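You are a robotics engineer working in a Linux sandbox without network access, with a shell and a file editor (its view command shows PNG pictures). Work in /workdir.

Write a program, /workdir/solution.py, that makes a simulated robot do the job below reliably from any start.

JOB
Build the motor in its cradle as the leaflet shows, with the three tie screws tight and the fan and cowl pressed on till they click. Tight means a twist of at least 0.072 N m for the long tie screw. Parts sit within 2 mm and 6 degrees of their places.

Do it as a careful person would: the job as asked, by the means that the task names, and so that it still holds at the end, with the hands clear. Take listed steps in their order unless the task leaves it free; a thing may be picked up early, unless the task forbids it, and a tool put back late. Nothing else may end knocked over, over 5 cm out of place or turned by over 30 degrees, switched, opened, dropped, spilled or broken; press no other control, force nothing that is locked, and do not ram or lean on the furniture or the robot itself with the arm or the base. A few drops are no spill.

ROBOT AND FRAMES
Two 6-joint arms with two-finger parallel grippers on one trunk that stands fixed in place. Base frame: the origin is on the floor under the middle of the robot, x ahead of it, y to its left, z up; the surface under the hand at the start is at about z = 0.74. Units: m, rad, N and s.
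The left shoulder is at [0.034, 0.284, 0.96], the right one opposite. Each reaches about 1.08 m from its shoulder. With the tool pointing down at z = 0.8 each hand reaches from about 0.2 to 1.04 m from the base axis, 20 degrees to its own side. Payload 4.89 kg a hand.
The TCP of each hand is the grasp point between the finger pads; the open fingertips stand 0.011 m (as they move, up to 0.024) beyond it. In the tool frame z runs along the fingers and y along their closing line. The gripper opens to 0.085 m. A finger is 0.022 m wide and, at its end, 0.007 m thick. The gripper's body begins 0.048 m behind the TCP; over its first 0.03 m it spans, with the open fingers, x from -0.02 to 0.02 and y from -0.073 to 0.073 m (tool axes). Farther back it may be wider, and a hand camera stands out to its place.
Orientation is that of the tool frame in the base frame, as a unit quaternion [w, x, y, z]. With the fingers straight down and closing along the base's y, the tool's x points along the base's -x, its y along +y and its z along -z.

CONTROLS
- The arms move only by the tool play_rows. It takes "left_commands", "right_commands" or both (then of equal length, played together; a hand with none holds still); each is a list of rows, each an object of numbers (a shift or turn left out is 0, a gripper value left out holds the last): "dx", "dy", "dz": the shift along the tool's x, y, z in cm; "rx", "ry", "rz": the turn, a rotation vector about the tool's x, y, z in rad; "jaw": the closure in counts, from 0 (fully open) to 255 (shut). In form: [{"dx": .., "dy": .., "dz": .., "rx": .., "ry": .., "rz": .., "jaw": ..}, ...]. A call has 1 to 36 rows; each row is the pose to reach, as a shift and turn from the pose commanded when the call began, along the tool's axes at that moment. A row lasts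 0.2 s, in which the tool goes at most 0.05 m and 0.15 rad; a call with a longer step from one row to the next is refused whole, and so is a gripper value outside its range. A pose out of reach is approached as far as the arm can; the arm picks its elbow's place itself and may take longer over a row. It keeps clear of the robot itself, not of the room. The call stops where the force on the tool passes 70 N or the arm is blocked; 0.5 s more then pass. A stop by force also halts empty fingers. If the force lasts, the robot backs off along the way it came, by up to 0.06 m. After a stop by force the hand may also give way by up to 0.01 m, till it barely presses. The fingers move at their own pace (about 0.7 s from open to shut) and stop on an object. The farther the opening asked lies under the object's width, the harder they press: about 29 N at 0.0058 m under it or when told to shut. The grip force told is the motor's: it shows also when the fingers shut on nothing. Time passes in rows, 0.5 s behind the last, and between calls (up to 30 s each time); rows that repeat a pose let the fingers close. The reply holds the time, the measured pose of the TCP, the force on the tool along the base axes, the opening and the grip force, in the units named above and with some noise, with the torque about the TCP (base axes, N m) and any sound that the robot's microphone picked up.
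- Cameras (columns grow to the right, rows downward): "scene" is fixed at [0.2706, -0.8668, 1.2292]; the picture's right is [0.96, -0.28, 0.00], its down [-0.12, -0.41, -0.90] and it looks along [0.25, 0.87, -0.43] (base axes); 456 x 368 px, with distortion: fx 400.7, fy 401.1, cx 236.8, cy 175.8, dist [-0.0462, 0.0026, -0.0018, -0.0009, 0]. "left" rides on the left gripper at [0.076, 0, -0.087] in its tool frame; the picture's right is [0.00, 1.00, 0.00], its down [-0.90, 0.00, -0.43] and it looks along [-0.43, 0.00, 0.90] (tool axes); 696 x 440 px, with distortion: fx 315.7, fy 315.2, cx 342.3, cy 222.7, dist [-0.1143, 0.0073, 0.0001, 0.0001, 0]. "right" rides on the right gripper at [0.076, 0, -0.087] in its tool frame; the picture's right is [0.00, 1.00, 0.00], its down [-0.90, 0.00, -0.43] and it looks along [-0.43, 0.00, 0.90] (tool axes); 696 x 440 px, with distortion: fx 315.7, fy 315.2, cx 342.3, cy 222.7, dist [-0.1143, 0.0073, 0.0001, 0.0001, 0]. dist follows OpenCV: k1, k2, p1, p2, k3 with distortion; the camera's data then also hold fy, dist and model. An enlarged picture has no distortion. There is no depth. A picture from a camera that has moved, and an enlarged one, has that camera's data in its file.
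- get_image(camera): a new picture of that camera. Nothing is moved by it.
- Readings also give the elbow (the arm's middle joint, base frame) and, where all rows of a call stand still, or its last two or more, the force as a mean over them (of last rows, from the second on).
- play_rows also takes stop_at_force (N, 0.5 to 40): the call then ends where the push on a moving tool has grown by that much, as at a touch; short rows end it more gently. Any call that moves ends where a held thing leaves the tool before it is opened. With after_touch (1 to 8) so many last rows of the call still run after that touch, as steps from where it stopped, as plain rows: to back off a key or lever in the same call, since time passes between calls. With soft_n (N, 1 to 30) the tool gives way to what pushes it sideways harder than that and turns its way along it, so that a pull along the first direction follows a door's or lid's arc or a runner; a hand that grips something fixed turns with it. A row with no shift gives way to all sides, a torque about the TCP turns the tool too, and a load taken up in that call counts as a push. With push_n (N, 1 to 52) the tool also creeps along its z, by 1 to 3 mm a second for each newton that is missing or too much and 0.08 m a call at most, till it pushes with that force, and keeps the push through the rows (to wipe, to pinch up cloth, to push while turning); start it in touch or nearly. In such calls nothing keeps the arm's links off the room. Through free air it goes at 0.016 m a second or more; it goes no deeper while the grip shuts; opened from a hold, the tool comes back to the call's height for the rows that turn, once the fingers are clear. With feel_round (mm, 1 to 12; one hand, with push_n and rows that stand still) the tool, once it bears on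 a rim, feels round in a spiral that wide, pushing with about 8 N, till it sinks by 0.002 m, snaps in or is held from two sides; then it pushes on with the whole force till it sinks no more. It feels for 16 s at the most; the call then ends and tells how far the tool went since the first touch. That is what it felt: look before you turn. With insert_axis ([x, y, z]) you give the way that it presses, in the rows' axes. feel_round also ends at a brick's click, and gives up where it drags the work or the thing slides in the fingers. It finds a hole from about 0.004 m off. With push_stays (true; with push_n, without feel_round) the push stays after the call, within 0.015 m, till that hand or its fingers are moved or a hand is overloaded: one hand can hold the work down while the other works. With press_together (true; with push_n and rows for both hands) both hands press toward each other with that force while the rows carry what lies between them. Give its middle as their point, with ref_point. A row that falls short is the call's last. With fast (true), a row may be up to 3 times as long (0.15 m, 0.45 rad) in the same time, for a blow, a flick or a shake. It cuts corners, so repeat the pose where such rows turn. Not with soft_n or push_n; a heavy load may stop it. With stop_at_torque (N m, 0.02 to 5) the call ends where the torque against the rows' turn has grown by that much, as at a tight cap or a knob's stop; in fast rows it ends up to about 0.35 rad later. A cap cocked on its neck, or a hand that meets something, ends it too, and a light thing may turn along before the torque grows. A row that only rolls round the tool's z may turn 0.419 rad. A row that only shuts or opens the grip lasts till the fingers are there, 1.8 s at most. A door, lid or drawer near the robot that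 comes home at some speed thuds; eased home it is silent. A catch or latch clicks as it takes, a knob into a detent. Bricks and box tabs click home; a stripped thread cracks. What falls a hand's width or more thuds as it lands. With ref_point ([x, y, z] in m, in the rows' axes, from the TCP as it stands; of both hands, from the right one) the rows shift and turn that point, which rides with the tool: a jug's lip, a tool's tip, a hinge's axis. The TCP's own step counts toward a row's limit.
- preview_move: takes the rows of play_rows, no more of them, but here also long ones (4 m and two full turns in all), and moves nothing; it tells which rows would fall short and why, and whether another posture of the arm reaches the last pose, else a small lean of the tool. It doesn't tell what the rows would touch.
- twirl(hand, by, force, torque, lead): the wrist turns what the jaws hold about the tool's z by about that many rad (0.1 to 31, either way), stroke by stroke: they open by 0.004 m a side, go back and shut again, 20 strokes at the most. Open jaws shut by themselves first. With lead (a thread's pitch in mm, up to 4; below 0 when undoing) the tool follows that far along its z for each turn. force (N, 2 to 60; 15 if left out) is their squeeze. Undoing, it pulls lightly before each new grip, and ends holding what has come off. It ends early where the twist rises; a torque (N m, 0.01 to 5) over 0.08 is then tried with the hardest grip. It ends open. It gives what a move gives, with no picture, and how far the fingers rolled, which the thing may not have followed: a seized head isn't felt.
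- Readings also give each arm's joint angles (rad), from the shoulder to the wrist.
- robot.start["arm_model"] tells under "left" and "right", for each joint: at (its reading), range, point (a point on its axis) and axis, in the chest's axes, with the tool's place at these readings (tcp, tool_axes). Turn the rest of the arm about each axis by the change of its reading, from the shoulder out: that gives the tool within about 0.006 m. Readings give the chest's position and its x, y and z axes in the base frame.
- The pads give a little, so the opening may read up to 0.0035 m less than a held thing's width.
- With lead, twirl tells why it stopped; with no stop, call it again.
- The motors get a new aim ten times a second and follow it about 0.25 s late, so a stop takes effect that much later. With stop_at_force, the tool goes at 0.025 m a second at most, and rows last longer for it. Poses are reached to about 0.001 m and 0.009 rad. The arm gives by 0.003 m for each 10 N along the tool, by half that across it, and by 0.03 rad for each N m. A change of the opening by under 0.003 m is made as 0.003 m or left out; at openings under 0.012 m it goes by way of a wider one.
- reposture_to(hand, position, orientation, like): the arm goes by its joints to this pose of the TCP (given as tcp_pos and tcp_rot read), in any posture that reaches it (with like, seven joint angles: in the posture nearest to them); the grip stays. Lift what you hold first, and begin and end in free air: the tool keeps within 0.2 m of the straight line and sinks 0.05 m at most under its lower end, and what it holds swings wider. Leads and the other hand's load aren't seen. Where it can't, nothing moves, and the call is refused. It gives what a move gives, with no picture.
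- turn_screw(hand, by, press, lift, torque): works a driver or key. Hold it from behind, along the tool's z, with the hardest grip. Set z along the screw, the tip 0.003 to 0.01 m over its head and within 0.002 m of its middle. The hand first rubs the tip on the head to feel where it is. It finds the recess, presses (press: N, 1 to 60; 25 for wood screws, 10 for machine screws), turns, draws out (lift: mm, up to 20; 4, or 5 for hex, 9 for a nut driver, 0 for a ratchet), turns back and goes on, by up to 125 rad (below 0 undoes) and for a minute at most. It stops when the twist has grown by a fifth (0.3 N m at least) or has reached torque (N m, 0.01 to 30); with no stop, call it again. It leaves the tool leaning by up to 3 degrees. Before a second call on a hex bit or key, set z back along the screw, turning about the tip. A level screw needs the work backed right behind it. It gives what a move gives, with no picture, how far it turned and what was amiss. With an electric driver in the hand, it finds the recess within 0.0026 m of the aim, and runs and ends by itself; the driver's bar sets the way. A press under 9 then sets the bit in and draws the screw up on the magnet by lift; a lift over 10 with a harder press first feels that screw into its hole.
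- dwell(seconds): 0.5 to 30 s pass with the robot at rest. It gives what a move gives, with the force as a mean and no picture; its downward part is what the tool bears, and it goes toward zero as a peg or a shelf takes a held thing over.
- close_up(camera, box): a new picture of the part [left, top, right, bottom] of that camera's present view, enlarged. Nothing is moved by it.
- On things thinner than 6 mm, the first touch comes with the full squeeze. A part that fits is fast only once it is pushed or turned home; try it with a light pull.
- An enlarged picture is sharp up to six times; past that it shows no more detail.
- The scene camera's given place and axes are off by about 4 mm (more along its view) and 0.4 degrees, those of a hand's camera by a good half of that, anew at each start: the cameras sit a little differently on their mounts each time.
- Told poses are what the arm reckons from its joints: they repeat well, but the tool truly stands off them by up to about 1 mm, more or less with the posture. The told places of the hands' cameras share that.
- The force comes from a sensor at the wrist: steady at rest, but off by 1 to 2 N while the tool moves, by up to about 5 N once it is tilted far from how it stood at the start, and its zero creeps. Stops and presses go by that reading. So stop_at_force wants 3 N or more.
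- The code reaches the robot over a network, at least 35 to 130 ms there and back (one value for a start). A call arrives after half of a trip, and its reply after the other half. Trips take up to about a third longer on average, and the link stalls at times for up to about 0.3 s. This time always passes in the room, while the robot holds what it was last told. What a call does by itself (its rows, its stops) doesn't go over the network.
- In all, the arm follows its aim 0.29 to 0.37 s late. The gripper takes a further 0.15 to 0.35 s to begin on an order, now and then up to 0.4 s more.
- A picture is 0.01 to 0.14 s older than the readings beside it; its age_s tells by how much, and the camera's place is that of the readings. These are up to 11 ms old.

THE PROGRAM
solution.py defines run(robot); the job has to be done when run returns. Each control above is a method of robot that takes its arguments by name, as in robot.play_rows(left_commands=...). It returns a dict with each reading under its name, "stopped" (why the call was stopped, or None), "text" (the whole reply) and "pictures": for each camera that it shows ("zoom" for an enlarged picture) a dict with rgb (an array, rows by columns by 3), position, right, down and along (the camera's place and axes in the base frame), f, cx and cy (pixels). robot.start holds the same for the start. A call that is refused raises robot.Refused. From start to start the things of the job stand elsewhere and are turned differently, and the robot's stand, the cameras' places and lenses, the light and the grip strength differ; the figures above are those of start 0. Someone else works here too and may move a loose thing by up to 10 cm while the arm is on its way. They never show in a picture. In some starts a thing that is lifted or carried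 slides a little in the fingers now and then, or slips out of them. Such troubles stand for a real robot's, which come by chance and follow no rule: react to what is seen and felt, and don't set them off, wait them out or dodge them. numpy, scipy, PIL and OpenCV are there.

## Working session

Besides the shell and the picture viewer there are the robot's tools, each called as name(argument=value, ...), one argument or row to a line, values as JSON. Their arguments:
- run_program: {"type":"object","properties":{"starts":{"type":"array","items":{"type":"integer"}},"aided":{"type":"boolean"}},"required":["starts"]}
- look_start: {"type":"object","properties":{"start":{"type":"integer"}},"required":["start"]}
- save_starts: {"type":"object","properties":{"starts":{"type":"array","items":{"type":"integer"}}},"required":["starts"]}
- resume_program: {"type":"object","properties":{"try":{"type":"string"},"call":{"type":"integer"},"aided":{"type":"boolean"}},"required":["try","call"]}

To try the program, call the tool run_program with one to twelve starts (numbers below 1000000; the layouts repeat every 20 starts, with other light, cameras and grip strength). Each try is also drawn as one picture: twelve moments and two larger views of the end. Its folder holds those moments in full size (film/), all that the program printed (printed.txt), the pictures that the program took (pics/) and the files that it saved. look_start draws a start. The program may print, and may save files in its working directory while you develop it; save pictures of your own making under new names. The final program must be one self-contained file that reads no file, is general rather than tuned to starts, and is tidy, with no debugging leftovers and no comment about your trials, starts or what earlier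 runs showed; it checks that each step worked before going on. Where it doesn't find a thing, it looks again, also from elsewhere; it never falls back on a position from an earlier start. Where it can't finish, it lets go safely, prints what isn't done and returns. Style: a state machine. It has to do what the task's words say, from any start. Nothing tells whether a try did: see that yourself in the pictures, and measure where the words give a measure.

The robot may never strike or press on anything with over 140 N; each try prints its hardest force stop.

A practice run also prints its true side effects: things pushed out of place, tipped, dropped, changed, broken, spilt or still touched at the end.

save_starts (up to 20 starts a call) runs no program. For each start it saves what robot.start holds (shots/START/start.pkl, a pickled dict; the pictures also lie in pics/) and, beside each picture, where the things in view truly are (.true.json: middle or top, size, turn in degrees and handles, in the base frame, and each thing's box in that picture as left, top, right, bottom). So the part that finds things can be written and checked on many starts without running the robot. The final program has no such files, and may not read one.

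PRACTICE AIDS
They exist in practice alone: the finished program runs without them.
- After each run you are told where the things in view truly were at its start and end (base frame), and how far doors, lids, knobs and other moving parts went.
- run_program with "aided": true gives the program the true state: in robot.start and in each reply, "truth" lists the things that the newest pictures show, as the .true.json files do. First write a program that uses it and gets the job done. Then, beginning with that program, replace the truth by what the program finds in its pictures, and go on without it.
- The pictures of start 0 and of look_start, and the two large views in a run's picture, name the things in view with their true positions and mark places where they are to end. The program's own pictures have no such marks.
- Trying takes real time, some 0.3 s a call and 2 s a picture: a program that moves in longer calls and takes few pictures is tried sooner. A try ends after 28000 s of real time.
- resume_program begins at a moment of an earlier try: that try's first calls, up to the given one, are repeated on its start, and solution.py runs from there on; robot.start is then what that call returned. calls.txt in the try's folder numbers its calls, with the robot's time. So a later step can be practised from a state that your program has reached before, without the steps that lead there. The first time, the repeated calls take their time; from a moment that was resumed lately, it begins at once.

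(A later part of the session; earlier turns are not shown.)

```bash
cd /workdir; cat dev/ik.py; cat dev/t28.py; cat dev/mock.py
```

```text
from geo import *
exec(open('/workdir/src/d_arm.py').read())
class IK:
    def __init__(s,start,side):
        m=start['arm_model'][side]; s.J=[dict(at=a,range=b,point=c,axis=d) for a,b,c,d in zip(m['at'],m['range'],m['point'],m['axis'])]; s.tcp=Pose(m['tcp'],np.array(m['tool_axes']).T)
        s.chest=Pose(start['chest position'],np.array(start['chest axes']).T); s.q0=np.array([j['at'] for j in s.J]); s.rng=np.array([j['range'] for j in s.J])
    def fk(s,q):
        T=s.chest; ax=[]; 
        for j,a in zip(s.J,q-s.q0):
            p=np.array(j['point']); w=np.array(j['axis']); ax.append((T.at(p),T.R@w)); R=turn(w*a); T=T*Pose(p-R@p,R)
        return T*s.tcp,ax
    def solve(s,q,goal):
        free=s.rng[:,1]-s.rng[:,0]>0.1
        for _ in range(30):
            T,ax=s.fk(q); e=np.r_[goal.p-T.p,turn_vector(goal.R@T.R.T)]
            J=np.array([np.r_[np.cross(w,T.p-p),w] for p,w in ax]).T*free
            if norm(e)<1e-4: break
            d=J.T@np.linalg.solve(J@J.T+1e-4*np.eye(6),e); q=q+d*min(1,0.3/norm(d))
        return q,norm(e)
    def path(s,goals):
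        q=s.q0.copy(); P=s.fk(q)[0]; margin=9; fast=0
        for g in goals:
            for p in Arm.line(None,P,g,0.03):
                q2,e=s.solve(q,p); fast=max(fast,abs(q2-q).max()); q=q2
                if e>1e-3: return None
                free=s.rng[:,1]-s.rng[:,0]>0.1
                margin=min(margin,np.minimum(q-s.rng[:,0],s.rng[:,1]-q)[free].min())
            P=g
        return q,margin,fast
import sys; sys.path.insert(0,'/workdir/dev')
from ik import *
def links(k,q):
    T,ax=k.fk(q); P=[a[0] for a in ax[3:]]+[T.p]
    return np.vstack([np.linspace(a,b,8) for a,b in zip(P[:-1],P[1:])]),P
for n in (3,9):
  st=pickle.load(open('/workdir/shots/%d/start.pkl'%n,'rb'))
  for side,sg in (('right',-1),('left',1)):
    G=IK(st,side); Rc=IK(st,'left' if sg<0 else 'right')
    for pitch,z in ((-90,.99),(-105,1.06),(-120,1.125),(-120,1.08),(-135,1.18),(-180,1.26)):
        p=np.array([.35,.15*sg,z]); yaw=68*DEG*sg; park=tool([.38,.58*sg,1.12]); g=tool(p,yaw,pitch*DEG)
        seq=[park,tool(p,yaw),g,g*Pose(-UP*.07),g*Pose(-UP*.12),tool(park.p,yaw)]
        r=G.path(seq); q=G.path(seq[:3])[0]; q2=G.path(seq[:5]); 
        dd=[]
        for P in [g]+Arm.line(None,g,seq[4],.03)+Arm.line(None,seq[4],seq[5],.03):
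            q,e=G.solve(q,P); L,J=links(G,q); dd.append((np.linalg.norm(L-np.c_[[.518]*len(L),[-.299]*len(L),np.minimum(L[:,2],.95)],axis=1).min(),L[:,2].min()))
        dd=np.array(dd); LG=links(G,G.path(seq[:3])[0])[0]
        axis=g.R[:,2] if pitch!=-90.1 else UP
        h=Pose(p+axis*.03,swing(UP,axis)@tool(p,-22*DEG*sg).R)
        rp=tool([.38,-.58*sg,1.12]); rs=[rp,tool(p+[-.05,0,.19],-22*DEG*sg),h*Pose(-UP*.13),h,h.raised(.012),tool([.455,.025,.95])]
        rr=Rc.path(rs); rq=Rc.path([rp,h*Pose(-UP*.13),h])
        out='' if rq is None else 'recv q %s'%rq[0][[0,1,3,4,5,6]]
        print(n,side,pitch,z,'giver',None if r is None else 'm%.2f f%.2f'%r[1:],'driver %.0f lowest %.0f'%(dd[:,0].min()*1000,dd[:,1].min()*1000),'| recv',None if rr is None else 'm%.2f f%.2f'%rr[1:],out)
"""kinematic mock: tests the planner (no vision) on random fallen poses"""
import sys,pickle,json,glob,traceback,collections
sys.path.insert(0,'/workdir/dev')
for _f in sorted(glob.glob('/workdir/src/[a-z]_*.py')): exec(compile(open(_f).read(),_f,'exec'))
import ik as _ik
np.set_printoptions(precision=2,suppress=True,linewidth=200)
NAMES={'flange':FLANGE,'bearing':BEARING,'stator':STATOR,'rotor':ROTOR,'shield':SHIELD,'seal':SEAL,'screw':SCREW,'fan':FAN,'cowl':COWL,'screwdriver':DRIVER}
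class Done(Exception): pass
class Mock:
    class Refused(Exception): pass
    def __init__(s,n):
        s.start=pickle.load(open('/workdir/shots/%d/start.pkl'%n,'rb')); s.w={'left':.085,'right':.085}; s.g={'left':0,'right':0}; s.log=[]; s.worst=(1,''); s.rows=0
        s.ik={k:_ik.IK(s.start,k) for k in s.w}; s.q={k:s.ik[k].q0.copy() for k in s.w}; s.lim=(9,'')
    def reply(s,stopped=None):
        r={'stopped':stopped,'text':'heard: a click'}
        for k,p in s.p.items():
            x,y,z,w=Rotation.from_matrix(p.R).as_quat(); r.update({k+'_tcp_pos':p.p,k+'_tcp_rot':[w,x,y,z],k+'_gripper_width':s.w[k],k+'_finger_force':s.g[k]})
        return r
    def poses(s,k):
        side='left' if 'left_commands' in k else 'right'
        return side,[(s.p[side]*Pose(np.array([r['dx'],r['dy'],r['dz']])/100,turn([r['rx'],r['ry'],r['rz']])),r.get('jaw')) for r in k[side+'_commands']]
    def preview_move(s,**k):
        side,P=s.poses(k)
        bad=any(norm(p.p[:2])<0.26 or norm(p.p-[0.034,0.284*(1 if side=='left' else -1),0.96])>0.85 for p,_ in P)
        q=s.q[side]; p0=s.p[side]; rg=s.ik[side].rng
        for p,_ in P:
            d=p0.inverse()*p
            for t in np.linspace(0,1,6)[1:]: q,e=s.ik[side].solve(q,p0*Pose(d.p*t,turn(turn_vector(d.R)*t)))
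            p0=p; bad|=bool(e>1e-3 or np.minimum(q-rg[:,0],rg[:,1]-q)[rg[:,1]-rg[:,0]>.1].min()<0)
        return {'text':'would fall short' if bad else 'ok'}
    def dwell(s,**k): return s.reply()
    def play_rows(s,**k):
        side,P=s.poses(k); b=s.b; arm=b.arms[side]; stop=None
        if not 1<=len(P)<=36: raise s.Refused('rows')
        for p,j in P:
            d=s.p[side].inverse()*p
            if norm(d.p)>0.05 or norm(turn_vector(d.R))>0.15: raise s.Refused('long row %s %.3f %.3f'%(s.state,norm(d.p),norm(turn_vector(d.R))))
            if 'stop_at_force' in k and s.state!='grip':
                if b.hold:
                    h=p*b.hold; floor=b.place().p[2] if s.state=='insert' else .74+(b.thing.shape.sunk if b.grasp is b.step.top else 0)
                    if b.thing.shape.hull(h)[:,2].min()<floor-.0005: stop='force'; break
                elif s.state=='press' and p.p[2]-fingertip_reach(s.w[side])<b.place().p[2]+b.thing.shape.height: stop='force'; break
            s.p[side]=p; s.rows+=1
            if s.state=='insert' and 'stop_at_force' in k and b.step.shape is SEAL: s.w[side]=.0212
            q,e=s.ik[side].solve(s.q[side],p); s.q[side]=q; rg=s.ik[side].rng; m=np.minimum(q-rg[:,0],rg[:,1]-q)[rg[:,1]-rg[:,0]>.1].min() if e<1e-3 else -9
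            if m<s.lim[0]: s.lim=(round(m,2),s.state)
            if j is not None:
                w=float(np.interp(j,[0,60,100,140,170,200,225,255],[85.2,65.3,52.4,38.4,28.4,18.4,10.4,0]))*MM
                s.w[side],s.g[side]=(b.grasp.width,20) if s.state=='grip' and w<b.grasp.width else (w,0)
            if s.state not in('insert','press','check','dismiss'):
                posts=b.bench.posts(b.thing); pts=p.at(underside(s.w[side]))
                c=min(clearance(pts,posts),pts[:,2].min()-.74)
                if c<s.worst[0] and s.state!='grip': s.worst=(c,s.state)
                if b.hold and arm is b.arm and s.state not in ('grip',) and 'stop_at_force' not in k and norm(p.p[:2]-s.from_[:2])>.004:
                    c=clearance(b.thing.shape.hull(p*b.hold),posts)
                    if c<s.worst[0]: s.worst=(c,s.state+'-part')
                if b.giver:
                    o=s.p['left' if side=='right' else 'right']; A=o.at(underside(s.w['left' if side=='right' else 'right'])[::2]); c=np.linalg.norm(pts[::2,None]-A,axis=-1).min()
                    s.hands=min(getattr(s,'hands',1),c)
        return s.reply(stop)
class V:
    blockers=[]
def case(n,k,pose,verbose=False):
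    m=Mock(n); b=m.b=Builder(m); m.p={s:a.pose for s,a in b.arms.items()}; m.state='init'; m.from_=np.zeros(3)
    t=json.load(open('/workdir/shots/%d/pics/000_scene.true.json'%n)); t=t['things'] if isinstance(t,dict) else t
    for x in t:
        sh=NAMES.get(x['name'].split()[-1])
        if sh: b.bench.loose.append(Thing(sh,Pose([*(x['handles'][0] if sh is DRIVER else x['centre'])[:2],.74+sh.sunk],yawed(wrap((x['yaw']+90)*DEG,sh.period) if sh.period else 0))))
    assert [s.name for s in b.bench.missing()]==['cradle'],b.bench.missing()
    cr=Thing(CRADLE,Pose([.455,.025,.74])); b.bench.built.append(cr); b.bench.stands.append(Thing(PLATE,cr.pose))
    for i in range(k+(pose is not None)):
        b.thing=b.bench.having(b.step.shape)[0]; b.bench.take(b.thing)
        if i<k:
            if b.step.shape is DRIVER: b.bench.loose.append(b.thing); b.screws_due=[]
            else: b.thing.pose=b.place(); b.bench.built.append(b.thing)
            b.todo.pop(0)
    for a in b.arms.values(): a.aim=a.pose=m.p[a.side]=a.mirrored(PARK); a.look=lambda *a:V(); a.overview=lambda:V(); m.q[a.side]=m.ik[a.side].path([a.aim])[0]
    b.measure=lambda *a,**k:True; b.check_hold=lambda:True; b.look=lambda *a:V()
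    globals().update(match=lambda v,s,g,*a,**k:Fit(g,.5),confirmed=lambda a,b,s,g,bl:Fit(g,.5),print=lambda *a:m.log.append('!'+str(a[0])[:70]))
    def search():
        p=b.held() if b.hold else b.thing.pose; b.hold=None; b.bench.forget(b.thing); b.arm.move(b.arm.aim.raised(.06)); b.dismiss_giver(); return b.adopt(p)
    def tighten(): b.screws_due=[]; return b.aim_driver
    b.search,b.tighten=search,tighten
    if pose is not None:
        pose=pose(b)
        if pose is None: return None
    state=b.choose if pose is None else b.adopt(pose); n0=len(b.todo); end='ok'
    try:
        while state and (len(b.todo)==n0):
            m.state=state.__name__; m.from_=b.arm.aim.p.copy()
            if m.state in('grip',): m.log.append('grip:%s%s y%d l%d'%(b.arm.side[0],'T' if b.grasp is b.step.top else b.step.sides.index(b.grasp),heading(b.grip_pose()[0])/DEG,b.approach[1]/DEG))
            elif m.state in('set_down','present','search','take_back'): m.log.append(m.state)
            state=state()
    except (Trouble,Mock.Refused) as e:
        end='TROUBLE '+str(e)
        m.state='give_up'; b.give_up(e)
    except Exception: end=traceback.format_exc()
    return dict(end=end,log=[l for l in m.log if not l.startswith('!Stopped')],worst=m.worst,lim=m.lim,rows=m.rows,hands=getattr(m,'hands',None),pose=pose)
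def fallen(seed):
    def f(b):
        r=np.random.default_rng(seed); sh=b.step.shape
        for _ in range(300):
            tilt=90 if sh.slender or (b.step.sides and r.random()<(0.6 if sh is STATOR else 0.15)) else 0
            if sh in (SHIELD,FAN,COWL): tilt=180
            R=yawed(r.uniform(-3.14,3.14))@turn([0,tilt*DEG,0]); a=r.uniform(0,6.28); d=r.uniform(.05,.2)
            c=np.array([.455+d*np.cos(a),.025+d*np.sin(a),0]); c[2]=.74+sh.resting(R)
            p=Pose(c-R@sh.middle,R); pts=np.vstack([p.at([[x*rr,y*rr,z] for x,y in Shape.spots((1,0,8))]) for _,_,_,rr,z0,z1 in sh.tubes[:5] for z in np.linspace(z0,z1,4)])
            if clearance(pts,b.bench.posts())>0 and pts[:,0].min()>.27: return p
    return f
if __name__=='__main__':
    import builtins; P=builtins.print
    from multiprocessing import Pool
    def job(a):
        n,k,seed=a
        try: return a,case(n,k,None if seed is None else fallen(seed))
        except AssertionError as e: return a,None
    if sys.argv[1]=='nominal': J=[(n,k,None) for n in range(20) for k in range(len(STEPS))]
    else: J=[(s%20,int(k),s*20+int(k)) for k in sys.argv[2:] for s in range(int(sys.argv[1]))]
    for a,r in Pool(2).imap(job,J):
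        if r and (sys.argv[1]!='nominal' or r['end']!='ok' or len(r['log'])>1 or r['worst'][0]<.004 or r['lim'][0]<.1):
            P(a,STEPS[a[1]].shape.name[-6:],'' if r['pose'] is None else '(%d %d) t%d'%(*r['pose'].at(STEPS[a[1]].shape.middle)[:2]*1000,r['pose'].tilt/DEG),r['end'],' '.join(r['log'])[:200],'| c%.1f %s'%(r['worst'][0]*1000,r['worst'][1]),'j%s %s'%r['lim'],r['rows'],'' if r['hands'] is None else 'hands %.1f'%(r['hands']*1000))
```

```bash
cd /workdir; python3 dev/sl.py 041_start12 | tail -22 | cut -c1-2600
```

```text
[survey 0] [calibrate 12]
[choose flange 41] [sight 42] m001 cradle .80 [locate 45] m002 flange .67 m003 flange .63 [grip 49] [carry 53] m004 flange .61 m005 flange .61 [insert 55] #58 (455.3 24.9 69.2) w32.8 STOP T:flange (455 25 43) y-90 t0 [check 60] m006 flange .66
[choose bearing 63] [sight 64] m007 flange .76 [locate 67] m008 bearing .65 m009 bearing .75 [grip 71] [carry 75] m010 bearing .71 m011 bearing .71 [insert 77] #82 (455.2 24.8 76.9) w25.9 STOP T:bearing (455 25 54) y-70 t0 [press 84] #88 (455.3 24.0 79.2) w12.8 STOP [check 89] m012 bearing .67
[choose stator 92] [sight 93] m013 flange .73 [locate 96] m014 stator .60 m015 stator .60 [grip 100] [carry 104] m016 stator .58 m017 stator .58 [insert 106] #109 (455.5 24.9 98.6) w57.9 STOP T:stator (455 25 74) y-68 t0 [check 111] m018 stator .54
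[choose rotor 114] [sight 115] m019 stator .55 [locate 118] m020 rotor .54 m021 rotor .53 [grip 122] [carry 127] m022 rotor .56 m023 rotor .56 d(0.6 0.5 1.8) [insert 129] #134 (456.6 24.6 139.2) w8.8 STOP T:rotor (455 25 80) y-90 t1 [check 136] m024 rotor .59
[choose bearing 139] [sight 140] m025 rotor .53 [locate 143] m026 bearing .66 d(1.5 0.5 0.0) m027 bearing .69 [grip 147] [carry 151] m028 bearing .76 m029 bearing .76 [insert 153] #156 (455.7 24.2 131.0) w25.9 STOP T:bearing (455 24 109) y-76 t1 [press 158] #162 (456.1 23.2 136.5) w12.5 STOP [check 163] m030 bearing .64
[choose end shield 166] [sight 168] m031 rotor .53 [locate 171] m032 shield .74 m033 shield .71 [grip 175] [carry 179] !! INJECT end shield 0.75 #180 (454.3 14.7 198.1) w49.9 heard: thud T:shield (348 -23 30) y-51 t97 !! the end shield has slipped out of the fingers; trying again [search 181] change m034 [4784, 136, 142] exam m035 0.67 at (359.7 44.5 18.5) tilt 180 truth off [-1  5  1] t180 y16
[choose end shield 192] [sight 194] m036 rotor .52 [locate 198] astray left 1 y0 l0 at (359.7 44.5 18.9) tilt 180 truth off [-1  5  1] t180 y16 [grip 200] [present 204] [offer 206] m037 shield .66 [locate 214] astray right top y-22 l0 at (355.2 145.4 387.2) tilt 60 truth off [-2  3  5] t60 y175 [grip 216] [carry 223] m038 shield .71 m039 shield .71 [insert 225] #229 (454.9 25.1 141.4) w33.6 STOP T:shield (461 25 106) y-90 t0 [check 231] m040 shield .72
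[choose tie screw 234] [sight 235] m041 shield .70 [locate 238] m042 screw .37 m043 screw .39 [grip 242] [carry 246] [insert 247] [press 254] #259 (437.0 58.1 145.2) w0.0 STOP [check 260]
[choose tie screw 262] [sight 263] m044 shield .71 [locate 266] m045 screw .38 m046 screw .41 [grip 270] [carry 274] [insert 275] [press 279] #283 (436.2 -8.3 145.2) w0.0 STOP [check 284]
[choose tie screw 286] [sight 287] m047 shield .72 [locate 290] m048 screw .36 m049 screw .40 [grip 294] [carry 298] !! INJECT tie screw 0.8 #299 (496.3 12.3 216.4) w24.3 heard: thud, thud T:screw (561 -21 5) y52 t84 !! the tie screw has slipped out of the fingers; trying again [search 300] m050 screw .09 d(-2.0 -0.3 -0.1) change m051 [186, 177, 131] exam m052 0.75 at (562.6 -21.6 3.9) tilt 88 truth off [ 1 -2  1] t88 y54
[choose tie screw 316] [sight 317] m053 shield .66 [locate 321] astray right 0 y134 l0 at (562.6 -21.6 3.9) tilt 88 truth off [ 1 -2  1] t88 y54 [grip 323] #325 (557.2 -18.2 24.1) w19.2 STOP [present 331] [offer 333] m054 screw .39 d(-0.6 0.4 1.9) [locate 341] astray left top y22 l0 at (341.6 -131.0 256.0) tilt 0 truth off [ 0 -1  1] t0 y169 [grip 343] [carry 350] [insert 351] [press 355] #359 (492.8 23.0 145.6) w0.0 STOP [check 360]
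[choose seal 362] [sight 364] m055 rotor .64 [locate 367] m056 seal .76 m057 seal .57 [grip 371] [carry 375] !! INJECT seal 0.7 !! the seal has slipped out of the fingers; trying again [search 377]
[choose seal 381] [sight 382] m058 rotor .65 [locate 384] m059 seal .78 m060 seal .58 [grip 388] [carry 392] m061 seal .44 m062 seal .46 d(1.1 0.3 -1.3) [insert 394] [press 398] #402 (454.8 24.9 157.2) w12.5 STOP T:seal (455 25 129) y-7 t0 [check 403] m063 seal .55
[choose fan 406] [sight 407] m064 rotor .75 [locate 410] m065 fan .78 m066 fan .65 [grip 414] [carry 419] m067 fan .49 m068 fan .50 d(1.5 0.6 -2.2) [insert 421] #426 (453.7 25.0 166.6) w42.9 STOP T:fan (454 25 150) y-90 t0 !! the fan doesn't go in; trying again [carry 428] m069 fan .49 m070 fan .51 d(1.9 0.4 -2.0) m071 rotor .00 [insert 431] #433 (453.9 25.4 166.3) w42.9 STOP T:fan (454 25 149) y-90 t0 !! the fan doesn't go in; trying again [carry 435] m072 fan .49 m073 fan .51 d(1.5 1.3 -2.1) m074 rotor .00 [insert 438] #440 (454.9 23.6 167.1) w42.9 STOP T:fan (455 23 150) y-90 t0 !! the fan doesn't go in; trying again [carry 442] m075 fan .48 m076 fan .50 d(1.7 0.3 -2.5) m077 rotor .00 [insert 445] #447 (455.5 26.0 167.0) w42.9 STOP T:fan (456 26 150) y-90 t0 !! the fan doesn't go in; trying again [set_down 449] #452 (340.2 21.3 23.9) w42.9 STOP T:fan (340 21 7) y-90 t0
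[choose fan 455] [sight 457] m078 rotor .65 [locate 459] m079 fan .76 m080 fan .64 [grip 463] [carry 467] m081 fan .45 m082 fan .46 d(1.7 -0.6 -2.5) [insert 469] #472 (454.7 24.7 159.5) w42.9 STOP T:fan (455 25 142) y-90 t0 [press 474] #478 (456.0 23.7 171.0) w9.9 heard: snap T:fan (456 24 140) y-90 t1 [check 479] #480 (454.8 24.3 212.8) w10.4 the held thing left the tool;  m083 fan .65
[choose cowl 482] [sight 484] m084 shield .73 [locate 487] m085 cowl .58 m086 cowl .53 [grip 491] [carry 496] m087 cowl .48 m088 cowl .48 [insert 498] #501 (455.4 25.3 146.7) w57.9 STOP [press 503] #507 (456.3 25.3 176.3) w0.0 heard: snap [check 508] m089 cowl .43
[choose  511] [finish 511] !! The motor is built. !! calls 512 t 996.5 todo []
```

```bash
cd /workdir; cat src/b_shape.py src/b_table.py; cat dev/key_table.py | head -20 | cut -c1-200; cat dev/inject.py
```

```text
# -------------------------------------------------------------------- shapes

class Shape:
    """The edges and solids of a thing, given in mm about its axis, z up from its foot.

    Its first top rings show from above.  It looks the same after a turn by period degrees (0: by any turn).
    It waits on the table, or in a stand: a shape whose own foot is sunk below the thing's.
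    With lobes, its rings swell by these shares twice and four times a turn.
    A fit of it can be trusted from the score sure on.  A reversible one is the same upside down.
    """

    def __init__(self, name, radius=0, height=0, top=0, period=0, stand=None, sunk=0, lobes=(0, 0), sure=0.4,
                 reversible=False):
        self.sure, self.reversible = sure, reversible
        self.name, self.radius, self.height, self.lobes = name, radius * MM, height * MM, lobes
        self.top, self.period, self.stand, self.sunk = top, period * DEG, stand, sunk * MM
        self.middle, self.slender = UP * self.height / 2, height > 3 * radius
        self.rings, self.lines, self.walls, self.tubes, self.boxes = [], [], [], [], []

    @staticmethod
    def spots(at):
        """The axis itself, or the places (distance, first angle, count) evenly round it."""
        if at is None:
            return [(0.0, 0.0)]
        distance, first, count = at
        angles = first * DEG + np.arange(count) * 2 * np.pi / count
        return list(zip(distance * np.cos(angles), distance * np.sin(angles)))

    def ring(self, *radius_heights, at=None, arc=(0, 360)):
        for radius, z in radius_heights:
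            for x, y in self.spots(at):
                phase = np.arctan2(y, x)
                self.rings.append((x * MM, y * MM, radius * MM, z * MM, phase + arc[0] * DEG, phase + arc[1] * DEG))
        return self

    def line(self, *corners, count=1):
        """A chain of straight edges, repeated count times round the axis."""
        for k in range(count):
            chain = np.array(corners, float) * MM @ yawed(2 * np.pi * k / count).T
            self.lines += zip(chain[:-1], chain[1:])
        return self

    def tube(self, inner, outer, foot, top, at=None, wall=True):
        """A solid that hides what is behind it; with wall, its contour is an edge."""
        for x, y in self.spots(at):
            self.tubes.append(np.array([x, y, inner, outer, foot, top]) * MM)
            if wall:
                self.wall((outer, foot), (outer, top), at=(np.hypot(x, y), np.arctan2(y, x) / DEG, 1))
        return self

    def wall(self, lower, upper, at=None):
        for x, y in self.spots(at):
            self.walls.append(np.array([x, y, *lower, *upper]) * MM)
        return self

    def box(self, low, high, count=1):
        for k in range(count):
            self.boxes.append((np.array(low) * MM, np.array(high) * MM, yawed(2 * np.pi * k / count)))
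        return self

    def hull(self, pose):
        """Points that span the thing at a pose."""
        return pose.at([[x, y, z] for x, y in self.spots((self.radius, 0, 12))
                        for z in np.linspace(0, self.height, 2 + int(self.height / 0.03))])

    def resting(self, axes):
        """How high its middle is over a level that it rests on with these axes."""
        up = axes[2]
        return -min(up @ ([x, y, z] - self.middle) - outer * norm(up[:2])
                    for x, y, _, outer, *ends in self.tubes for z in ends)

    def turns(self, pose):
        """The pose with every yaw that needs a try of its own."""
        count = max(1, round(self.period / (3 * DEG)))
        return [Pose(pose.p, pose.R @ yawed(self.period * (k - count // 2) / count)) for k in range(count)]

    def rim(self, angles):
        swell = 1 + self.lobes[0] * np.cos(2 * angles) + self.lobes[1] * np.cos(4 * angles)
        return np.column_stack([swell * np.cos(angles), swell * np.sin(angles), 0 * angles])

    def edges(self, eye, spacing):
        """Points along all edges as seen from eye, their directions and their edges' numbers."""
        points, tangents = [], []
        for x, y, radius, z, first, last in self.rings:
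            count = int((last - first) * max(radius / spacing, 2.6))
            angles = first + (np.arange(count) + 0.5) / count * (last - first)
            rim = self.rim(angles)
            points.append(radius * rim + [x, y, z])
            tangents.append(unit(self.rim(angles + 1e-3) - rim))
        lines = list(self.lines)
        for x, y, r0, z0, r1, z1 in self.walls:
            away = np.hypot(eye[0] - x, eye[1] - y)
            graze = (r0 + (eye[2] - z0) * (r1 - r0) / (z1 - z0)) / max(away, 1e-6)
            for side in (-1, 1) if abs(graze) < 0.8 else ():
                angle = np.arctan2(eye[1] - y, eye[0] - x) + side * np.arccos(graze)
                cos, sin = np.cos(angle), np.sin(angle)
                lines.append((np.array([x + r0 * cos, y + r0 * sin, z0]), np.array([x + r1 * cos, y + r1 * sin, z1])))
        for start, end in lines:
            seen = norm(np.cross(end - start, unit(start - eye)))
            count = max(1, int(seen / spacing))
            points.append(start + np.outer((np.arange(count) + 0.5) / count, end - start))
            tangents.append(np.tile(unit(end - start), (count, 1)))
        tags = np.repeat(np.arange(len(points)), [len(p) for p in points])
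        return np.vstack(points), np.vstack(tangents), tags

    def hides(self, points, eye, skin=0.35 * MM):
        """Which points have one of the solids between themselves and the eye."""
        ray = unit(eye - points) + 1e-9
        flat = np.sum(ray[:, :2] ** 2, 1)
        hidden = np.zeros(len(points), bool)

        def crossings(offset, radius):
            middle = -np.sum(offset * ray[:, :2], 1) / flat
            half = np.sqrt(np.maximum(middle ** 2 - (np.sum(offset ** 2, 1) - radius ** 2) / flat, 0))
            return middle - half, middle + half

        for x, y, inner, outer, foot, top in self.tubes:
            low, high = (foot + skin - points[:, 2]) / ray[:, 2], (top - skin - points[:, 2]) / ray[:, 2]
            enter, leave = crossings(points[:, :2] - [x, y], outer - skin)
            enter = np.maximum(np.maximum(enter, np.minimum(low, high)), 0)
            leave = np.minimum(leave, np.maximum(low, high))
            depth = np.maximum(leave - enter, 0)
            if inner:
                first, last = crossings(points[:, :2] - [x, y], inner + skin)
                depth -= np.maximum(np.minimum(leave, last) - np.maximum(enter, first), 0)
            hidden |= depth > skin
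        for low, high, axes in self.boxes:
            start, way = points @ axes, ray @ axes + 1e-9
            a, b = (low + skin - start) / way, (high - skin - start) / way
            hidden |= np.maximum(a, b).min(1) - np.maximum(np.minimum(a, b).max(1), 0) > skin
        return hidden


BOSSES, PINS = (38, 0, 3), (38, 60, 3)        # where the screws and the cradle's pins stand

FAR_SIDE = (Shape("room left to the leaflet and what else stands behind the work")
            .box((660, -700, 0), (900, 700, 100)).box((700, -700, 0), (900, 700, 160))
            .box((740, -700, 0), (900, 700, 215)).box((780, -700, 0), (900, 700, 270)))
PLATE = (Shape("cradle's plate", 80, 6)
         .box((-56, -61, 0), (56, 61, 6)).tube(0, 5, 6, 10, at=(69, 48, 2)).tube(0, 5, 6, 10, at=(69, 132, 2)))
STAND = Shape("rotor stand", 26, 42).box((-17, -17, 0), (17, 17, 42)).box((-15, -29, 0), (15, 29, 4))
RACK = Shape("screw rack", 22, 36).box((-14, -15, 0), (14, 15, 36)).box((-13, -28, 0), (13, 28, 4))
HOLDER = (Shape("screwdriver holder", 19, 74, sure=0.3)
          .ring((4.2, 74)).line((13, -11, 74), (13, 11, 74), count=4)
          .box((-13, -13, 0), (13, 13, 74)).box((-12, -25, 0), (12, 25, 4)))
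CRADLE = (Shape("cradle", 46, 46, top=2, period=120, stand=PLATE)
          .ring((45.7, 33.4), (26.25, 33.6)).tube(26, 46, 6, 34)
          .ring((3.15, 43.3), (1, 45.7), at=PINS).tube(0, 3.15, 34, 43.3, at=PINS))
FLANGE = (Shape("flange", 46, 24, top=4, period=120)
          .ring((45.55, 9.8), (30.35, 14), (14.05, 22), (5.5, 15), (16.1, 21.8), (6.48, 16), (13.05, 21), (29.2, 12.8))
          .ring((46, 4.5), (32.05, 10.3))
          .ring((5.85, 23.8), (4.8, 24), (2.6, 21.7), at=BOSSES).ring((3.65, 9.6), at=PINS)
          .tube(5.5, 46, 4, 10).tube(29.2, 32, 10, 13.8, wall=False).tube(5.5, 16.4, 10, 16, wall=False)
          .tube(13.1, 16.4, 10, 22).tube(3.6, 6.1, 10, 24, at=BOSSES))
BEARING = (Shape("bearing", 13, 8, top=3, reversible=True)
           .ring((12.5, 8), (10.92, 8), (7.18, 8), (5.6, 8), (12.94, 0.4)).tube(5.1, 13, 0, 8))
STATOR = (Shape("stator", 29, 66, top=2, reversible=True)
          .ring((25.85, 65.6), (28.8, 65), (29, 61.2), (29, 0.1), (26.2, 60.5), (29, 4.8), (25.85, 0.4))
          .tube(26, 29, 0, 66).tube(16, 26, 12, 54, wall=False))
ROTOR = (Shape("rotor", 15.5, 130, top=2, stand=STAND, sunk=5, sure=0.3)
         .ring((13.6, 75.5), (14.5, 74), (14.6, 71.5), (3.2, 130), (4.45, 128.3), (4.5, 123.6), (6.8, 88.5))
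         .ring((15.3, 45), (14, 41.5), (3.8, 0.3)).tube(0, 4, 0.3, 30).tube(0, 5, 30, 41.5)
         .tube(0, 15.4, 45, 70).tube(0, 14.3, 41.5, 75.5, wall=False).tube(0, 7, 75.5, 88.5)
         .tube(0, 4.95, 88.5, 97.5).tube(0, 4.5, 97.5, 128.3))
SHIELD = (Shape("end shield", 44, 37, top=4, period=120)
          .ring((5.45, 36.8), (22.76, 30.05), (24.67, 30.05), (17.0, 36.7), (25.7, 29))
          .ring((2.56, 25.4), at=BOSSES).ring((5.88, 26), at=BOSSES, arc=(-47, 47))
          .line((42, 4.3, 26), (21.8, 23.2, 26), count=3).line((42, -4.3, 26), (21.8, -23.2, 26), count=3)
          .ring((30.6, 16), (29, 19.6), (13.7, 20.2), (7, 25.6)).ring((5.4, 0), (2.6, 0), at=BOSSES)
          .tube(5.4, 17.2, 26, 37).tube(22.7, 25.8, 26, 29.6, wall=False).tube(13.2, 32, 20, 26, wall=False)
          .tube(29.2, 32, 16, 20, wall=False).tube(2.6, 6, 0, 26, at=BOSSES)
          .box((20, -13, 20), (33, 13, 26), count=3))
SCREW = (Shape("tie screw", 4.5, 67, top=2, stand=RACK, sunk=3, sure=0.24)
         .ring((3.25, 67), (4.35, 65.9), (4.4, 62.5), (2.2, 0.4)).tube(0, 4.4, 62.5, 66.5).tube(0, 2.4, 0.4, 62.5))
SEAL = (Shape("seal", 10, 9, top=3, reversible=True)
        .ring((10, 8.15), (9.2, 9), (5.46, 9), (4.64, 8.15), (10, 0.8), (4.64, 0.85)).tube(4.7, 10, 0, 9))
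FAN = (Shape("fan", 23, 13, top=3, period=45)
       .ring((22.96, 1.8), (8, 12.85), (4.63, 13)).tube(4.7, 8, 0, 13, wall=False).tube(4.7, 23, 0, 1.8, wall=False)
       .line((8, 0.8, 12), (22.8, 0.8, 12), (22.8, -0.8, 12), (8, -0.8, 12), count=8)
       .box((8, -0.8, 0), (22.8, 0.8, 12), count=8))
COWL = (Shape("cowl", 29, 40, top=4, period=45)
        .ring((23.96, 40), (20.88, 39.9), (19.14, 39.9), (15.87, 39.9), (14.13, 39.9), (10.85, 39.9), (29, 0))
        .line((6, 0.8, 39.9), (24, 0.8, 39.9), count=8).line((6, -0.8, 39.9), (24, -0.8, 39.9), count=8)
        .tube(0, 29, 0, 36).tube(0, 27, 36, 39.9, wall=False))
DRIVER = (Shape("screwdriver", 17, 206, top=1, period=180, stand=HOLDER, sunk=2, lobes=(0.027, -0.045),
                sure=0.35)
          .ring((15.8, 200), (15.8, 190), (12, 128), (12.3, 108))
          .tube(0, 2.9, 8, 100).tube(0, 11.3, 102, 135, wall=False).tube(0, 15, 135, 204, wall=False))


def fingertip_reach(opening):
    """How far the fingertips stand beyond the TCP."""
    return float(np.interp(opening / MM, [0, 10, 18, 28, 38, 52, 65, 85],
                           [23.9, 24.0, 24.1, 23.6, 22.5, 20.2, 17.3, 10.7])) * MM


def fingers(opening):
    """The two fingers and the palm in the tool frame, a little larger than they are."""
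    inner, tip = opening / 2 / MM - 0.5, fingertip_reach(opening) / MM + 1
    return (Shape("fingers").box((-12, inner, tip - 39), (12, inner + 9, tip), count=2)
            .box((-12, inner, tip - 39), (12, inner + 16, tip - 6), count=2)
            .box((-21, inner, -60), (21, 74, tip - 38), count=2).box((-20, -45, -90), (20, 45, -50)))
KEYS = {3: [0.5204, 0.2084, 1.0037, 0.6772, -0.3431, 1.0598], 8: [0.6812, 0.2023, 1.026, 0.6492, -0.286, 0.9951], 5: [0.5127, 0.2268, 1.079, 0.6817, -0.3334, 1.0635], 17: [0.5293, 0.1843, 1.0647, 0.63
RESUME = None
def STOP(b, name): return _S['t'] > LIMIT.get(START, LIMIT[None]) and not b.hold and not b.giver or (name == 'tighten' and START in NO_TIGHTEN)
def SETUP(b):
    """practice only: opens the fingers at a planned share of a carry or an insertion"""
    _p('START', START)
    plan = dict(PLAN.get(START, {}))
    if START in PLAN and 9 not in plan and START not in KEEP_DRIVER: b.todo = [s for s in b.todo if s.shape is not DRIVER]
    play0 = Arm.play
    def play(arm, poses, jaw=None, **k):
        i = STEPS.index(b.step) if b.todo else -1
        if i in plan and b.hold and len(poses) > 3 and (_S['state'] in ('carry', 'aim_driver') if plan[i][0] == 'c' else _S['state'] == 'insert' and 'stop_at_force' in k):
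            share = plan.pop(i)[1]; n = max(1, int(round(share * (len(poses) - 1))) + 1); _p('!! INJECT', b.step.shape.name, share)
            if 'stop_at_force' in k:
                play0(arm, poses[:n], jaw, **k); play0(arm, [arm.aim], jaw_count(min(b.grasp.width + 0.012, 0.085)))
            else:
                rows = arm.commands(poses[:n][:36])
                for r in rows[arm.side + '_commands'][-2:]: r['jaw'] = round(jaw_count(min(b.grasp.width + 0.016, 0.085)))
                arm.take(b.robot.play_rows(**rows)); arm.aim = arm.pose
            arm.rest(1.0); arm.stopped = 'the held thing left the tool'
            return False
        return play0(arm, poses, jaw, **k)
    Arm.play = play
    give_up0 = b.give_up
    def give_up(trouble):
        give_up0(trouble)
        if START in PLAN and b.todo and STEPS.index(b.step) >= 6 and not b.hold and len(b.todo) > 1:
            gone = b.todo.pop(0); _p('!! SKIP', gone.shape.name)
            if gone.shape is SCREW: b.todo = [s for s in b.todo if s.shape is not DRIVER]
            b.bench.forget(b.thing); b.setbacks, b.bad_yaws, b.blanks, b.bad_grasps = 0, [], [], []
            b.survey = b.choose; b.run()
    b.give_up = give_up
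```

```bash
cd /workdir; sed -n '/== choose fan/,/== choose cowl/p' runs/041_start12/log.txt | cut -c1-260 | grep -v "^  preview" | head -120
```

```text
== choose fan  (call 406, t 804)
== sight fan  (call 407, t 804)
  #408 t807 r play_rows n6  -> (473.3 32.1 211.5) h22.3 lean(-0.2 -0.2) F[-0.7, 0.3, -1.0] M[-0.03, -0.1, -0.01] w85.1 g0 
   fit m064 rotor score 0.75 at (455.4 24.4 16.9) yaw 0.1 tilt (-0.4 -0.0) moved [-0.04 -0.19  0.05] dyaw 0.0 measure
== locate fan  (call 410, t 807)
  #411 t811 r play_rows n11  -> (340.3 -189.5 106.7) h22.3 lean(-0.1 -0.0) F[0.1, -0.5, -0.8] M[0.08, 0.02, -0.02] w60.0 g0 
   fit m065 fan score 0.78 at (342.1 -189.5 0.3) yaw -0.8 tilt (-0.0 0.0) moved [ 0.47  0.51 -0.11] dyaw -0.5 measure
  #413 t813 r play_rows n5  -> (341.1 -189.1 48.4) h21.7 lean(0.0 0.0) F[0.2, -0.3, -0.7] M[0.06, 0.02, -0.02] w60.0 g0 
   fit m066 fan score 0.65 at (342.1 -189.5 0.1) yaw -0.8 tilt (-0.0 0.0) moved [-0.06 -0.03 -0.17] dyaw -0.0 measure
== grip fan  (call 414, t 813)
  #415 t814 r play_rows n2  -> (341.0 -189.1 48.4) h21.7 lean(0.0 0.0) F[0.3, -0.3, -0.6] M[0.05, 0.03, -0.02] w60.0 g0 
  #416 t816 r play_rows n7 {'stop_at_force': 6} -> (341.8 -188.7 23.1) h21.7 lean(0.0 0.0) F[-0.1, 0.1, 0.0] M[-0.01, -0.02, -0.02] w60.0 g0 
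  #417 t818 r play_rows n2  -> (342.0 -189.8 23.3) h21.7 lean(0.0 0.0) F[0.0, 0.2, -0.2] M[-0.02, 0.0, -0.02] w60.0 g0 
  #418 t819 r play_rows n1  -> (342.0 -189.8 23.7) h21.7 lean(-0.1 -0.0) F[-0.1, 0.7, -0.7] M[-0.08, -0.06, -0.03] w42.9 g18 
     truth fan (342 -190 18) yaw -91.0 tilt 0
  #419 t821 r play_rows n3  -> (341.7 -190.1 35.0) h21.7 lean(0.0 0.0) F[0.2, -1.2, -0.8] M[0.18, 0.03, -0.03] w42.9 g18 
    hold [-0.24 -0.47 23.59] (0.1 0.0)
== carry fan  (call 419, t 821)
     truth fan (455 24 177) yaw -90.0 tilt 0
  #420 t825 r play_rows n16  -> (454.6 24.6 193.5) h22.3 lean(-0.3 -0.1) F[-0.9, -0.4, -1.3] M[0.07, -0.13, -0.02] w42.9 g18 
   fit m067 fan score 0.49 at (454.7 24.2 169.8) yaw -0.3 tilt (0.5 0.2) moved [-0.12 -0.07 -0.08] dyaw -0.1 <genexpr>
   fit m068 fan score 0.50 at (456.4 24.8 167.7) yaw -0.3 tilt (0.1 -0.0) moved [ 1.53  0.58 -2.21] dyaw -0.1 <genexpr>
    hold [-0.1  -0.49 23.67] (-0.2 0.0)
== insert fan  (call 421, t 825)
     truth fan (455 24 171) yaw -90.0 tilt 0
  #422 t826 r play_rows n2  -> (454.8 24.5 187.8) h22.3 lean(0.2 0.0) F[-0.3, 0.1, 0.1] M[0.0, -0.05, -0.01] w42.9 g18 
  #423 t828 r play_rows n2  -> (454.8 24.4 187.8) h22.3 lean(0.2 0.0) F[-0.3, 0.1, -0.1] M[-0.01, -0.05, -0.01] w42.9 g18 
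  #424 t829 r play_rows n2  -> (454.8 24.4 187.8) h22.3 lean(0.2 0.0) F[-0.3, 0.0, 0.1] M[0.01, -0.04, -0.02] w42.9 g18 
  #425 t830 r play_rows n2  -> (453.3 25.2 187.9) h22.3 lean(0.2 0.0) F[-0.3, -0.3, -0.4] M[0.05, -0.04, -0.02] w42.9 g18 
     truth fan (454 25 150) yaw -90.0 tilt 0
  #426 t834 r play_rows n27 {'stop_at_force': 6.726} -> (453.7 25.0 166.6) h22.3 lean(0.1 0.0) F[0.3, -0.2, 0.1] M[0.04, 0.02, -0.02] w42.9 g18 stopped in row 17 (right hand): the force on the tool changed by as much as was asked; the commanded pose now lies o
  #427 t835 r dwell n0 {'seconds': 0.5} -> (453.7 25.0 166.8) h22.3 lean(0.2 0.0) F[0.6, -0.1, -0.2] M[0.01, 0.05, -0.02] w42.9 g18 
     truth fan (455 24 171) yaw -90.0 tilt 0
  #428 t836 r play_rows n4  -> (454.8 24.6 187.9) h22.7 lean(0.1 0.0) F[0.2, -0.9, -1.1] M[0.12, 0.02, -0.03] w42.9 g18 
!! the fan doesn't go in; trying again
    hold [-0.1  -0.49 23.67] (-0.2 0.0)
== carry fan  (call 428, t 836)
     truth fan (455 24 177) yaw -90.0 tilt 0
  #429 t838 r play_rows n4  -> (454.7 24.5 194.2) h22.7 lean(0.1 0.0) F[-0.1, -0.3, -1.2] M[0.05, -0.02, -0.03] w42.9 g18 
   fit m069 fan score 0.49 at (455.3 23.8 170.6) yaw 0.2 tilt (0.1 0.1) moved [ 0.25 -0.3   0.1 ] dyaw 0.0 <genexpr>
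   fit m070 fan score 0.51 at (457.0 24.5 168.5) yaw 0.2 tilt (-0.4 -0.1) moved [ 1.95  0.39 -2.05] dyaw 0.0 <genexpr>
   fit m071 rotor score 0.00 at (455.4 24.4 16.9) yaw 0.1 tilt (-0.4 -0.0) moved [0. 0. 0.] dyaw 0.0 measure
    hold [-0.21 -0.86 23.57] (-0.3 0.0)
== insert fan  (call 431, t 838)
     truth fan (454 25 171) yaw -90.0 tilt 0
  #432 t840 r play_rows n2  -> (453.5 25.3 187.9) h22.7 lean(0.2 0.0) F[-0.5, 0.0, 0.3] M[0.01, -0.07, -0.01] w42.9 g18 
     truth fan (454 25 149) yaw -90.0 tilt 0
  #433 t844 r play_rows n27 {'stop_at_force': 6.878000000000001} -> (453.9 25.4 166.3) h22.7 lean(0.1 0.0) F[0.1, -0.7, -0.2] M[0.1, -0.01, -0.01] w42.9 g18 stopped in row 18 (right hand): the force on the tool changed by as much as was asked; the commanded po
  #434 t846 r dwell n0 {'seconds': 0.5} -> (453.9 25.4 166.3) h22.7 lean(0.2 0.0) F[0.1, -0.9, 0.0] M[0.13, -0.01, -0.02] w42.9 g18 
     truth fan (453 26 171) yaw -90.0 tilt 0
  #435 t847 r play_rows n4  -> (452.7 25.8 188.2) h22.7 lean(0.2 0.0) F[0.1, 0.1, -1.0] M[0.0, 0.01, -0.03] w42.9 g17 
!! the fan doesn't go in; trying again
    hold [-0.21 -0.86 23.57] (-0.3 0.0)
== carry fan  (call 435, t 847)
     truth fan (454 25 176) yaw -90.0 tilt 0
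  #436 t848 r play_rows n4  -> (454.1 24.7 193.5) h22.7 lean(0.1 0.0) F[-0.2, 0.0, -0.8] M[0.0, -0.03, -0.03] w42.9 g18 
   fit m072 fan score 0.49 at (454.4 24.6 170.1) yaw 0.2 tilt (0.1 0.1) moved [-0.3   0.57  0.2 ] dyaw -0.0 <genexpr>
   fit m073 fan score 0.51 at (456.2 25.3 167.9) yaw 0.2 tilt (-0.4 -0.1) moved [ 1.51  1.3  -2.08] dyaw -0.0 <genexpr>
   fit m074 rotor score 0.00 at (455.4 24.4 16.9) yaw 0.1 tilt (-0.4 -0.0) moved [0. 0. 0.] dyaw 0.0 measure
    hold [-0.16 -0.22 23.37] (-0.2 0.0)
== insert fan  (call 438, t 848)
     truth fan (455 23 171) yaw -90.0 tilt 0
  #439 t851 r play_rows n2  -> (454.8 23.1 187.8) h22.1 lean(0.2 0.0) F[0.0, 0.3, -0.1] M[-0.03, 0.01, -0.02] w42.9 g18 
     truth fan (455 23 150) yaw -90.0 tilt 0
  #440 t855 r play_rows n27 {'stop_at_force': 6.688000000000001} -> (454.9 23.6 167.1) h22.1 lean(0.1 0.0) F[-0.7, 0.6, -0.1] M[0.02, -0.09, -0.01] w42.9 g18 stopped in row 17 (right hand): the force on the tool changed by as much as was asked; the commanded p
  #441 t856 r dwell n0 {'seconds': 0.5} -> (454.9 23.6 167.2) h22.1 lean(0.1 0.0) F[-0.6, 0.3, 0.3] M[0.01, -0.08, -0.01] w42.9 g18 
     truth fan (455 23 171) yaw -90.0 tilt 0
  #442 t857 r play_rows n4  -> (454.8 23.6 188.0) h22.1 lean(0.2 0.0) F[-0.1, 0.3, -0.2] M[-0.03, -0.03, -0.03] w42.9 g18 
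!! the fan doesn't go in; trying again
    hold [-0.16 -0.22 23.37] (-0.2 0.0)
== carry fan  (call 442, t 857)
     truth fan (455 24 176) yaw -90.0 tilt 0
  #443 t859 r play_rows n4  -> (454.5 24.6 193.2) h22.1 lean(0.1 0.0) F[0.0, -1.4, -1.4] M[0.22, -0.01, -0.02] w42.9 g18 
   fit m075 fan score 0.48 at (454.7 24.0 169.6) yaw -0.4 tilt (0.0 0.1) moved [-0.07 -0.44 -0.27] dyaw 0.0 <genexpr>
   fit m076 fan score 0.50 at (456.5 24.7 167.3) yaw -0.4 tilt (-0.3 -0.1) moved [ 1.74  0.27 -2.53] dyaw 0.0 <genexpr>
   fit m077 rotor score 0.00 at (455.4 24.4 16.9) yaw 0.1 tilt (-0.4 -0.0) moved [0. 0. 0.] dyaw 0.0 measure
    hold [ 0.07 -0.6  23.64] (-0.2 0.0)
== insert fan  (call 445, t 859)
     truth fan (456 26 171) yaw -90.0 tilt 0
  #446 t861 r play_rows n2  -> (455.3 25.6 188.1) h22.7 lean(0.2 0.0) F[-0.4, -1.3, 0.1] M[0.2, -0.06, -0.01] w42.9 g18 
     truth fan (456 26 150) yaw -90.0 tilt 0
  #447 t865 r play_rows n27 {'stop_at_force': 6.65} -> (455.5 26.0 167.0) h22.7 lean(0.1 0.0) F[0.5, -0.3, 1.0] M[0.03, 0.08, -0.02] w42.9 g17 stopped in row 18 (right hand): the force on the tool changed by as much as was asked; the commanded pose now lies on
  #448 t866 r dwell n0 {'seconds': 0.5} -> (455.6 26.0 167.1) h22.7 lean(0.2 0.0) F[0.3, -0.3, 0.4] M[0.04, 0.05, -0.01] w42.9 g18 
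     truth fan (456 26 170) yaw -90.0 tilt 0
  #449 t868 r play_rows n4  -> (455.7 26.1 187.5) h22.7 lean(0.2 0.0) F[-0.1, -0.1, -1.1] M[0.03, -0.03, -0.02] w42.9 g18 
!! the fan doesn't go in; trying again
    hold [ 0.07 -0.6  23.64] (-0.2 0.0)
== set_down fan  (call 449, t 868)
     truth fan (339 21 27) yaw -90.0 tilt 0
  #451 t872 r play_rows n11  -> (339.2 21.0 44.3) h22.6 lean(0.0 0.4) F[0.1, -0.5, -0.1] M[0.08, 0.02, -0.03] w42.9 g18 
     truth fan (340 21 7) yaw -90.0 tilt 0
  #452 t876 r play_rows n20 {'stop_at_force': 5} -> (340.2 21.3 23.9) h22.6 lean(0.0 0.4) F[-0.3, -0.2, 0.7] M[0.07, -0.05, -0.01] w42.9 g18 stopped in row 17 (right hand): the force on the tool changed by as much as was asked; the commanded pose now lies on t
  #453 t877 r dwell n0 {'seconds': 0.5} -> (340.1 21.2 23.9) h22.7 lean(0.0 0.4) F[-0.2, -0.5, 0.7] M[0.08, -0.03, -0.02] w42.9 g18 
  #454 t878 r play_rows n1  -> (340.2 21.2 23.9) h22.6 lean(0.0 0.4) F[-0.2, -0.4, 0.3] M[0.06, -0.04, -0.01] w60.0 g0 
  #455 t879 r play_rows n2  -> (340.1 21.0 49.7) h22.7 lean(0.0 0.4) F[0.0, -0.2, -0.4] M[0.05, -0.01, -0.03] w60.0 g0 
== choose fan  (call 455, t 879)
  #456 t884 r play_rows n23  -> (379.1 -580.5 379.5) h-0.1 lean(0.2 0.2) F[-0.1, 0.4, -1.2] M[-0.05, -0.01, -0.02] w60.0 g0 
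== sight fan  (call 457, t 884)
  #458 t890 l play_rows n20  -> (471.7 16.9 211.6) h-22.8 lean(-0.2 0.0) F[-0.5, -0.8, 0.4] M[0.13, -0.08, 0.02] w85.1 g0 
   fit m078 rotor score 0.65 at (455.6 24.4 16.9) yaw 0.1 tilt (-0.4 -0.1) moved [ 0.22 -0.02  0.07] dyaw 0.0 measure
== locate fan  (call 459, t 890)
  #460 t893 l play_rows n8  -> (339.2 21.3 107.6) h-22.1 lean(-0.1 -0.1) F[-0.2, -1.5, 0.4] M[0.23, -0.03, 0.02] w60.5 g0 
   fit m079 fan score 0.76 at (340.5 20.2 0.7) yaw 0.1 tilt (0.0 0.0) moved [ 0.26 -0.55 -0.05] dyaw -0.1 measure
  #462 t895 l play_rows n5  -> (339.8 20.5 49.5) h-22.8 lean(-0.1 -0.1) F[-0.6, -1.5, 0.4] M[0.22, -0.12, 0.02] w60.5 g0 
   fit m080 fan score 0.64 at (340.4 20.3 0.7) yaw 0.1 tilt (0.0 0.0) moved [-0.14  0.07 -0.02] dyaw -0.0 measure
== grip fan  (call 463, t 895)
  #464 t897 l play_rows n2  -> (339.8 20.5 49.5) h-22.8 lean(-0.1 -0.1) F[-0.7, -1.5, 0.7] M[0.22, -0.12, 0.03] w60.5 g0 
  #465 t899 l play_rows n7 {'stop_at_force': 6} -> (339.8 20.6 24.0) h-22.8 lean(-0.1 -0.1) F[-0.6, -1.1, 0.5] M[0.17, -0.1, 0.02] w60.5 g0 
  #466 t901 l play_rows n1  -> (339.8 20.7 24.0) h-22.3 lean(-0.1 -0.1) F[-0.3, -1.3, 0.7] M[0.18, -0.06, 0.03] w42.9 g18 
     truth fan (340 21 18) yaw -90.0 tilt 0
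  #467 t902 l play_rows n3  -> (339.5 20.5 36.1) h-22.3 lean(-0.1 -0.1) F[-0.7, -0.7, -0.3] M[0.11, -0.12, 0.02] w42.9 g18 
    hold [-0.75 -0.41 23.3 ] (0.1 -0.0)
== carry fan  (call 467, t 902)
     truth fan (454 25 176) yaw -90.0 tilt 0
  #468 t906 l play_rows n13  -> (453.6 25.0 193.9) h-22.3 lean(-0.1 -0.1) F[-0.4, -1.1, 0.1] M[0.17, -0.08, 0.01] w42.9 g18 
   fit m081 fan score 0.45 at (454.0 24.5 170.4) yaw 0.2 tilt (-0.0 0.2) moved [-0.09  0.16 -0.2 ] dyaw 0.1 <genexpr>
   fit m082 fan score 0.46 at (455.8 23.7 168.0) yaw 0.2 tilt (-0.4 0.4) moved [ 1.7  -0.57 -2.55] dyaw 0.1 <genexpr>
    hold [-0.6  -0.29 23.5 ] (0.2 0.0)
== insert fan  (call 469, t 906)
     truth fan (454 25 171) yaw -90.0 tilt 0
```

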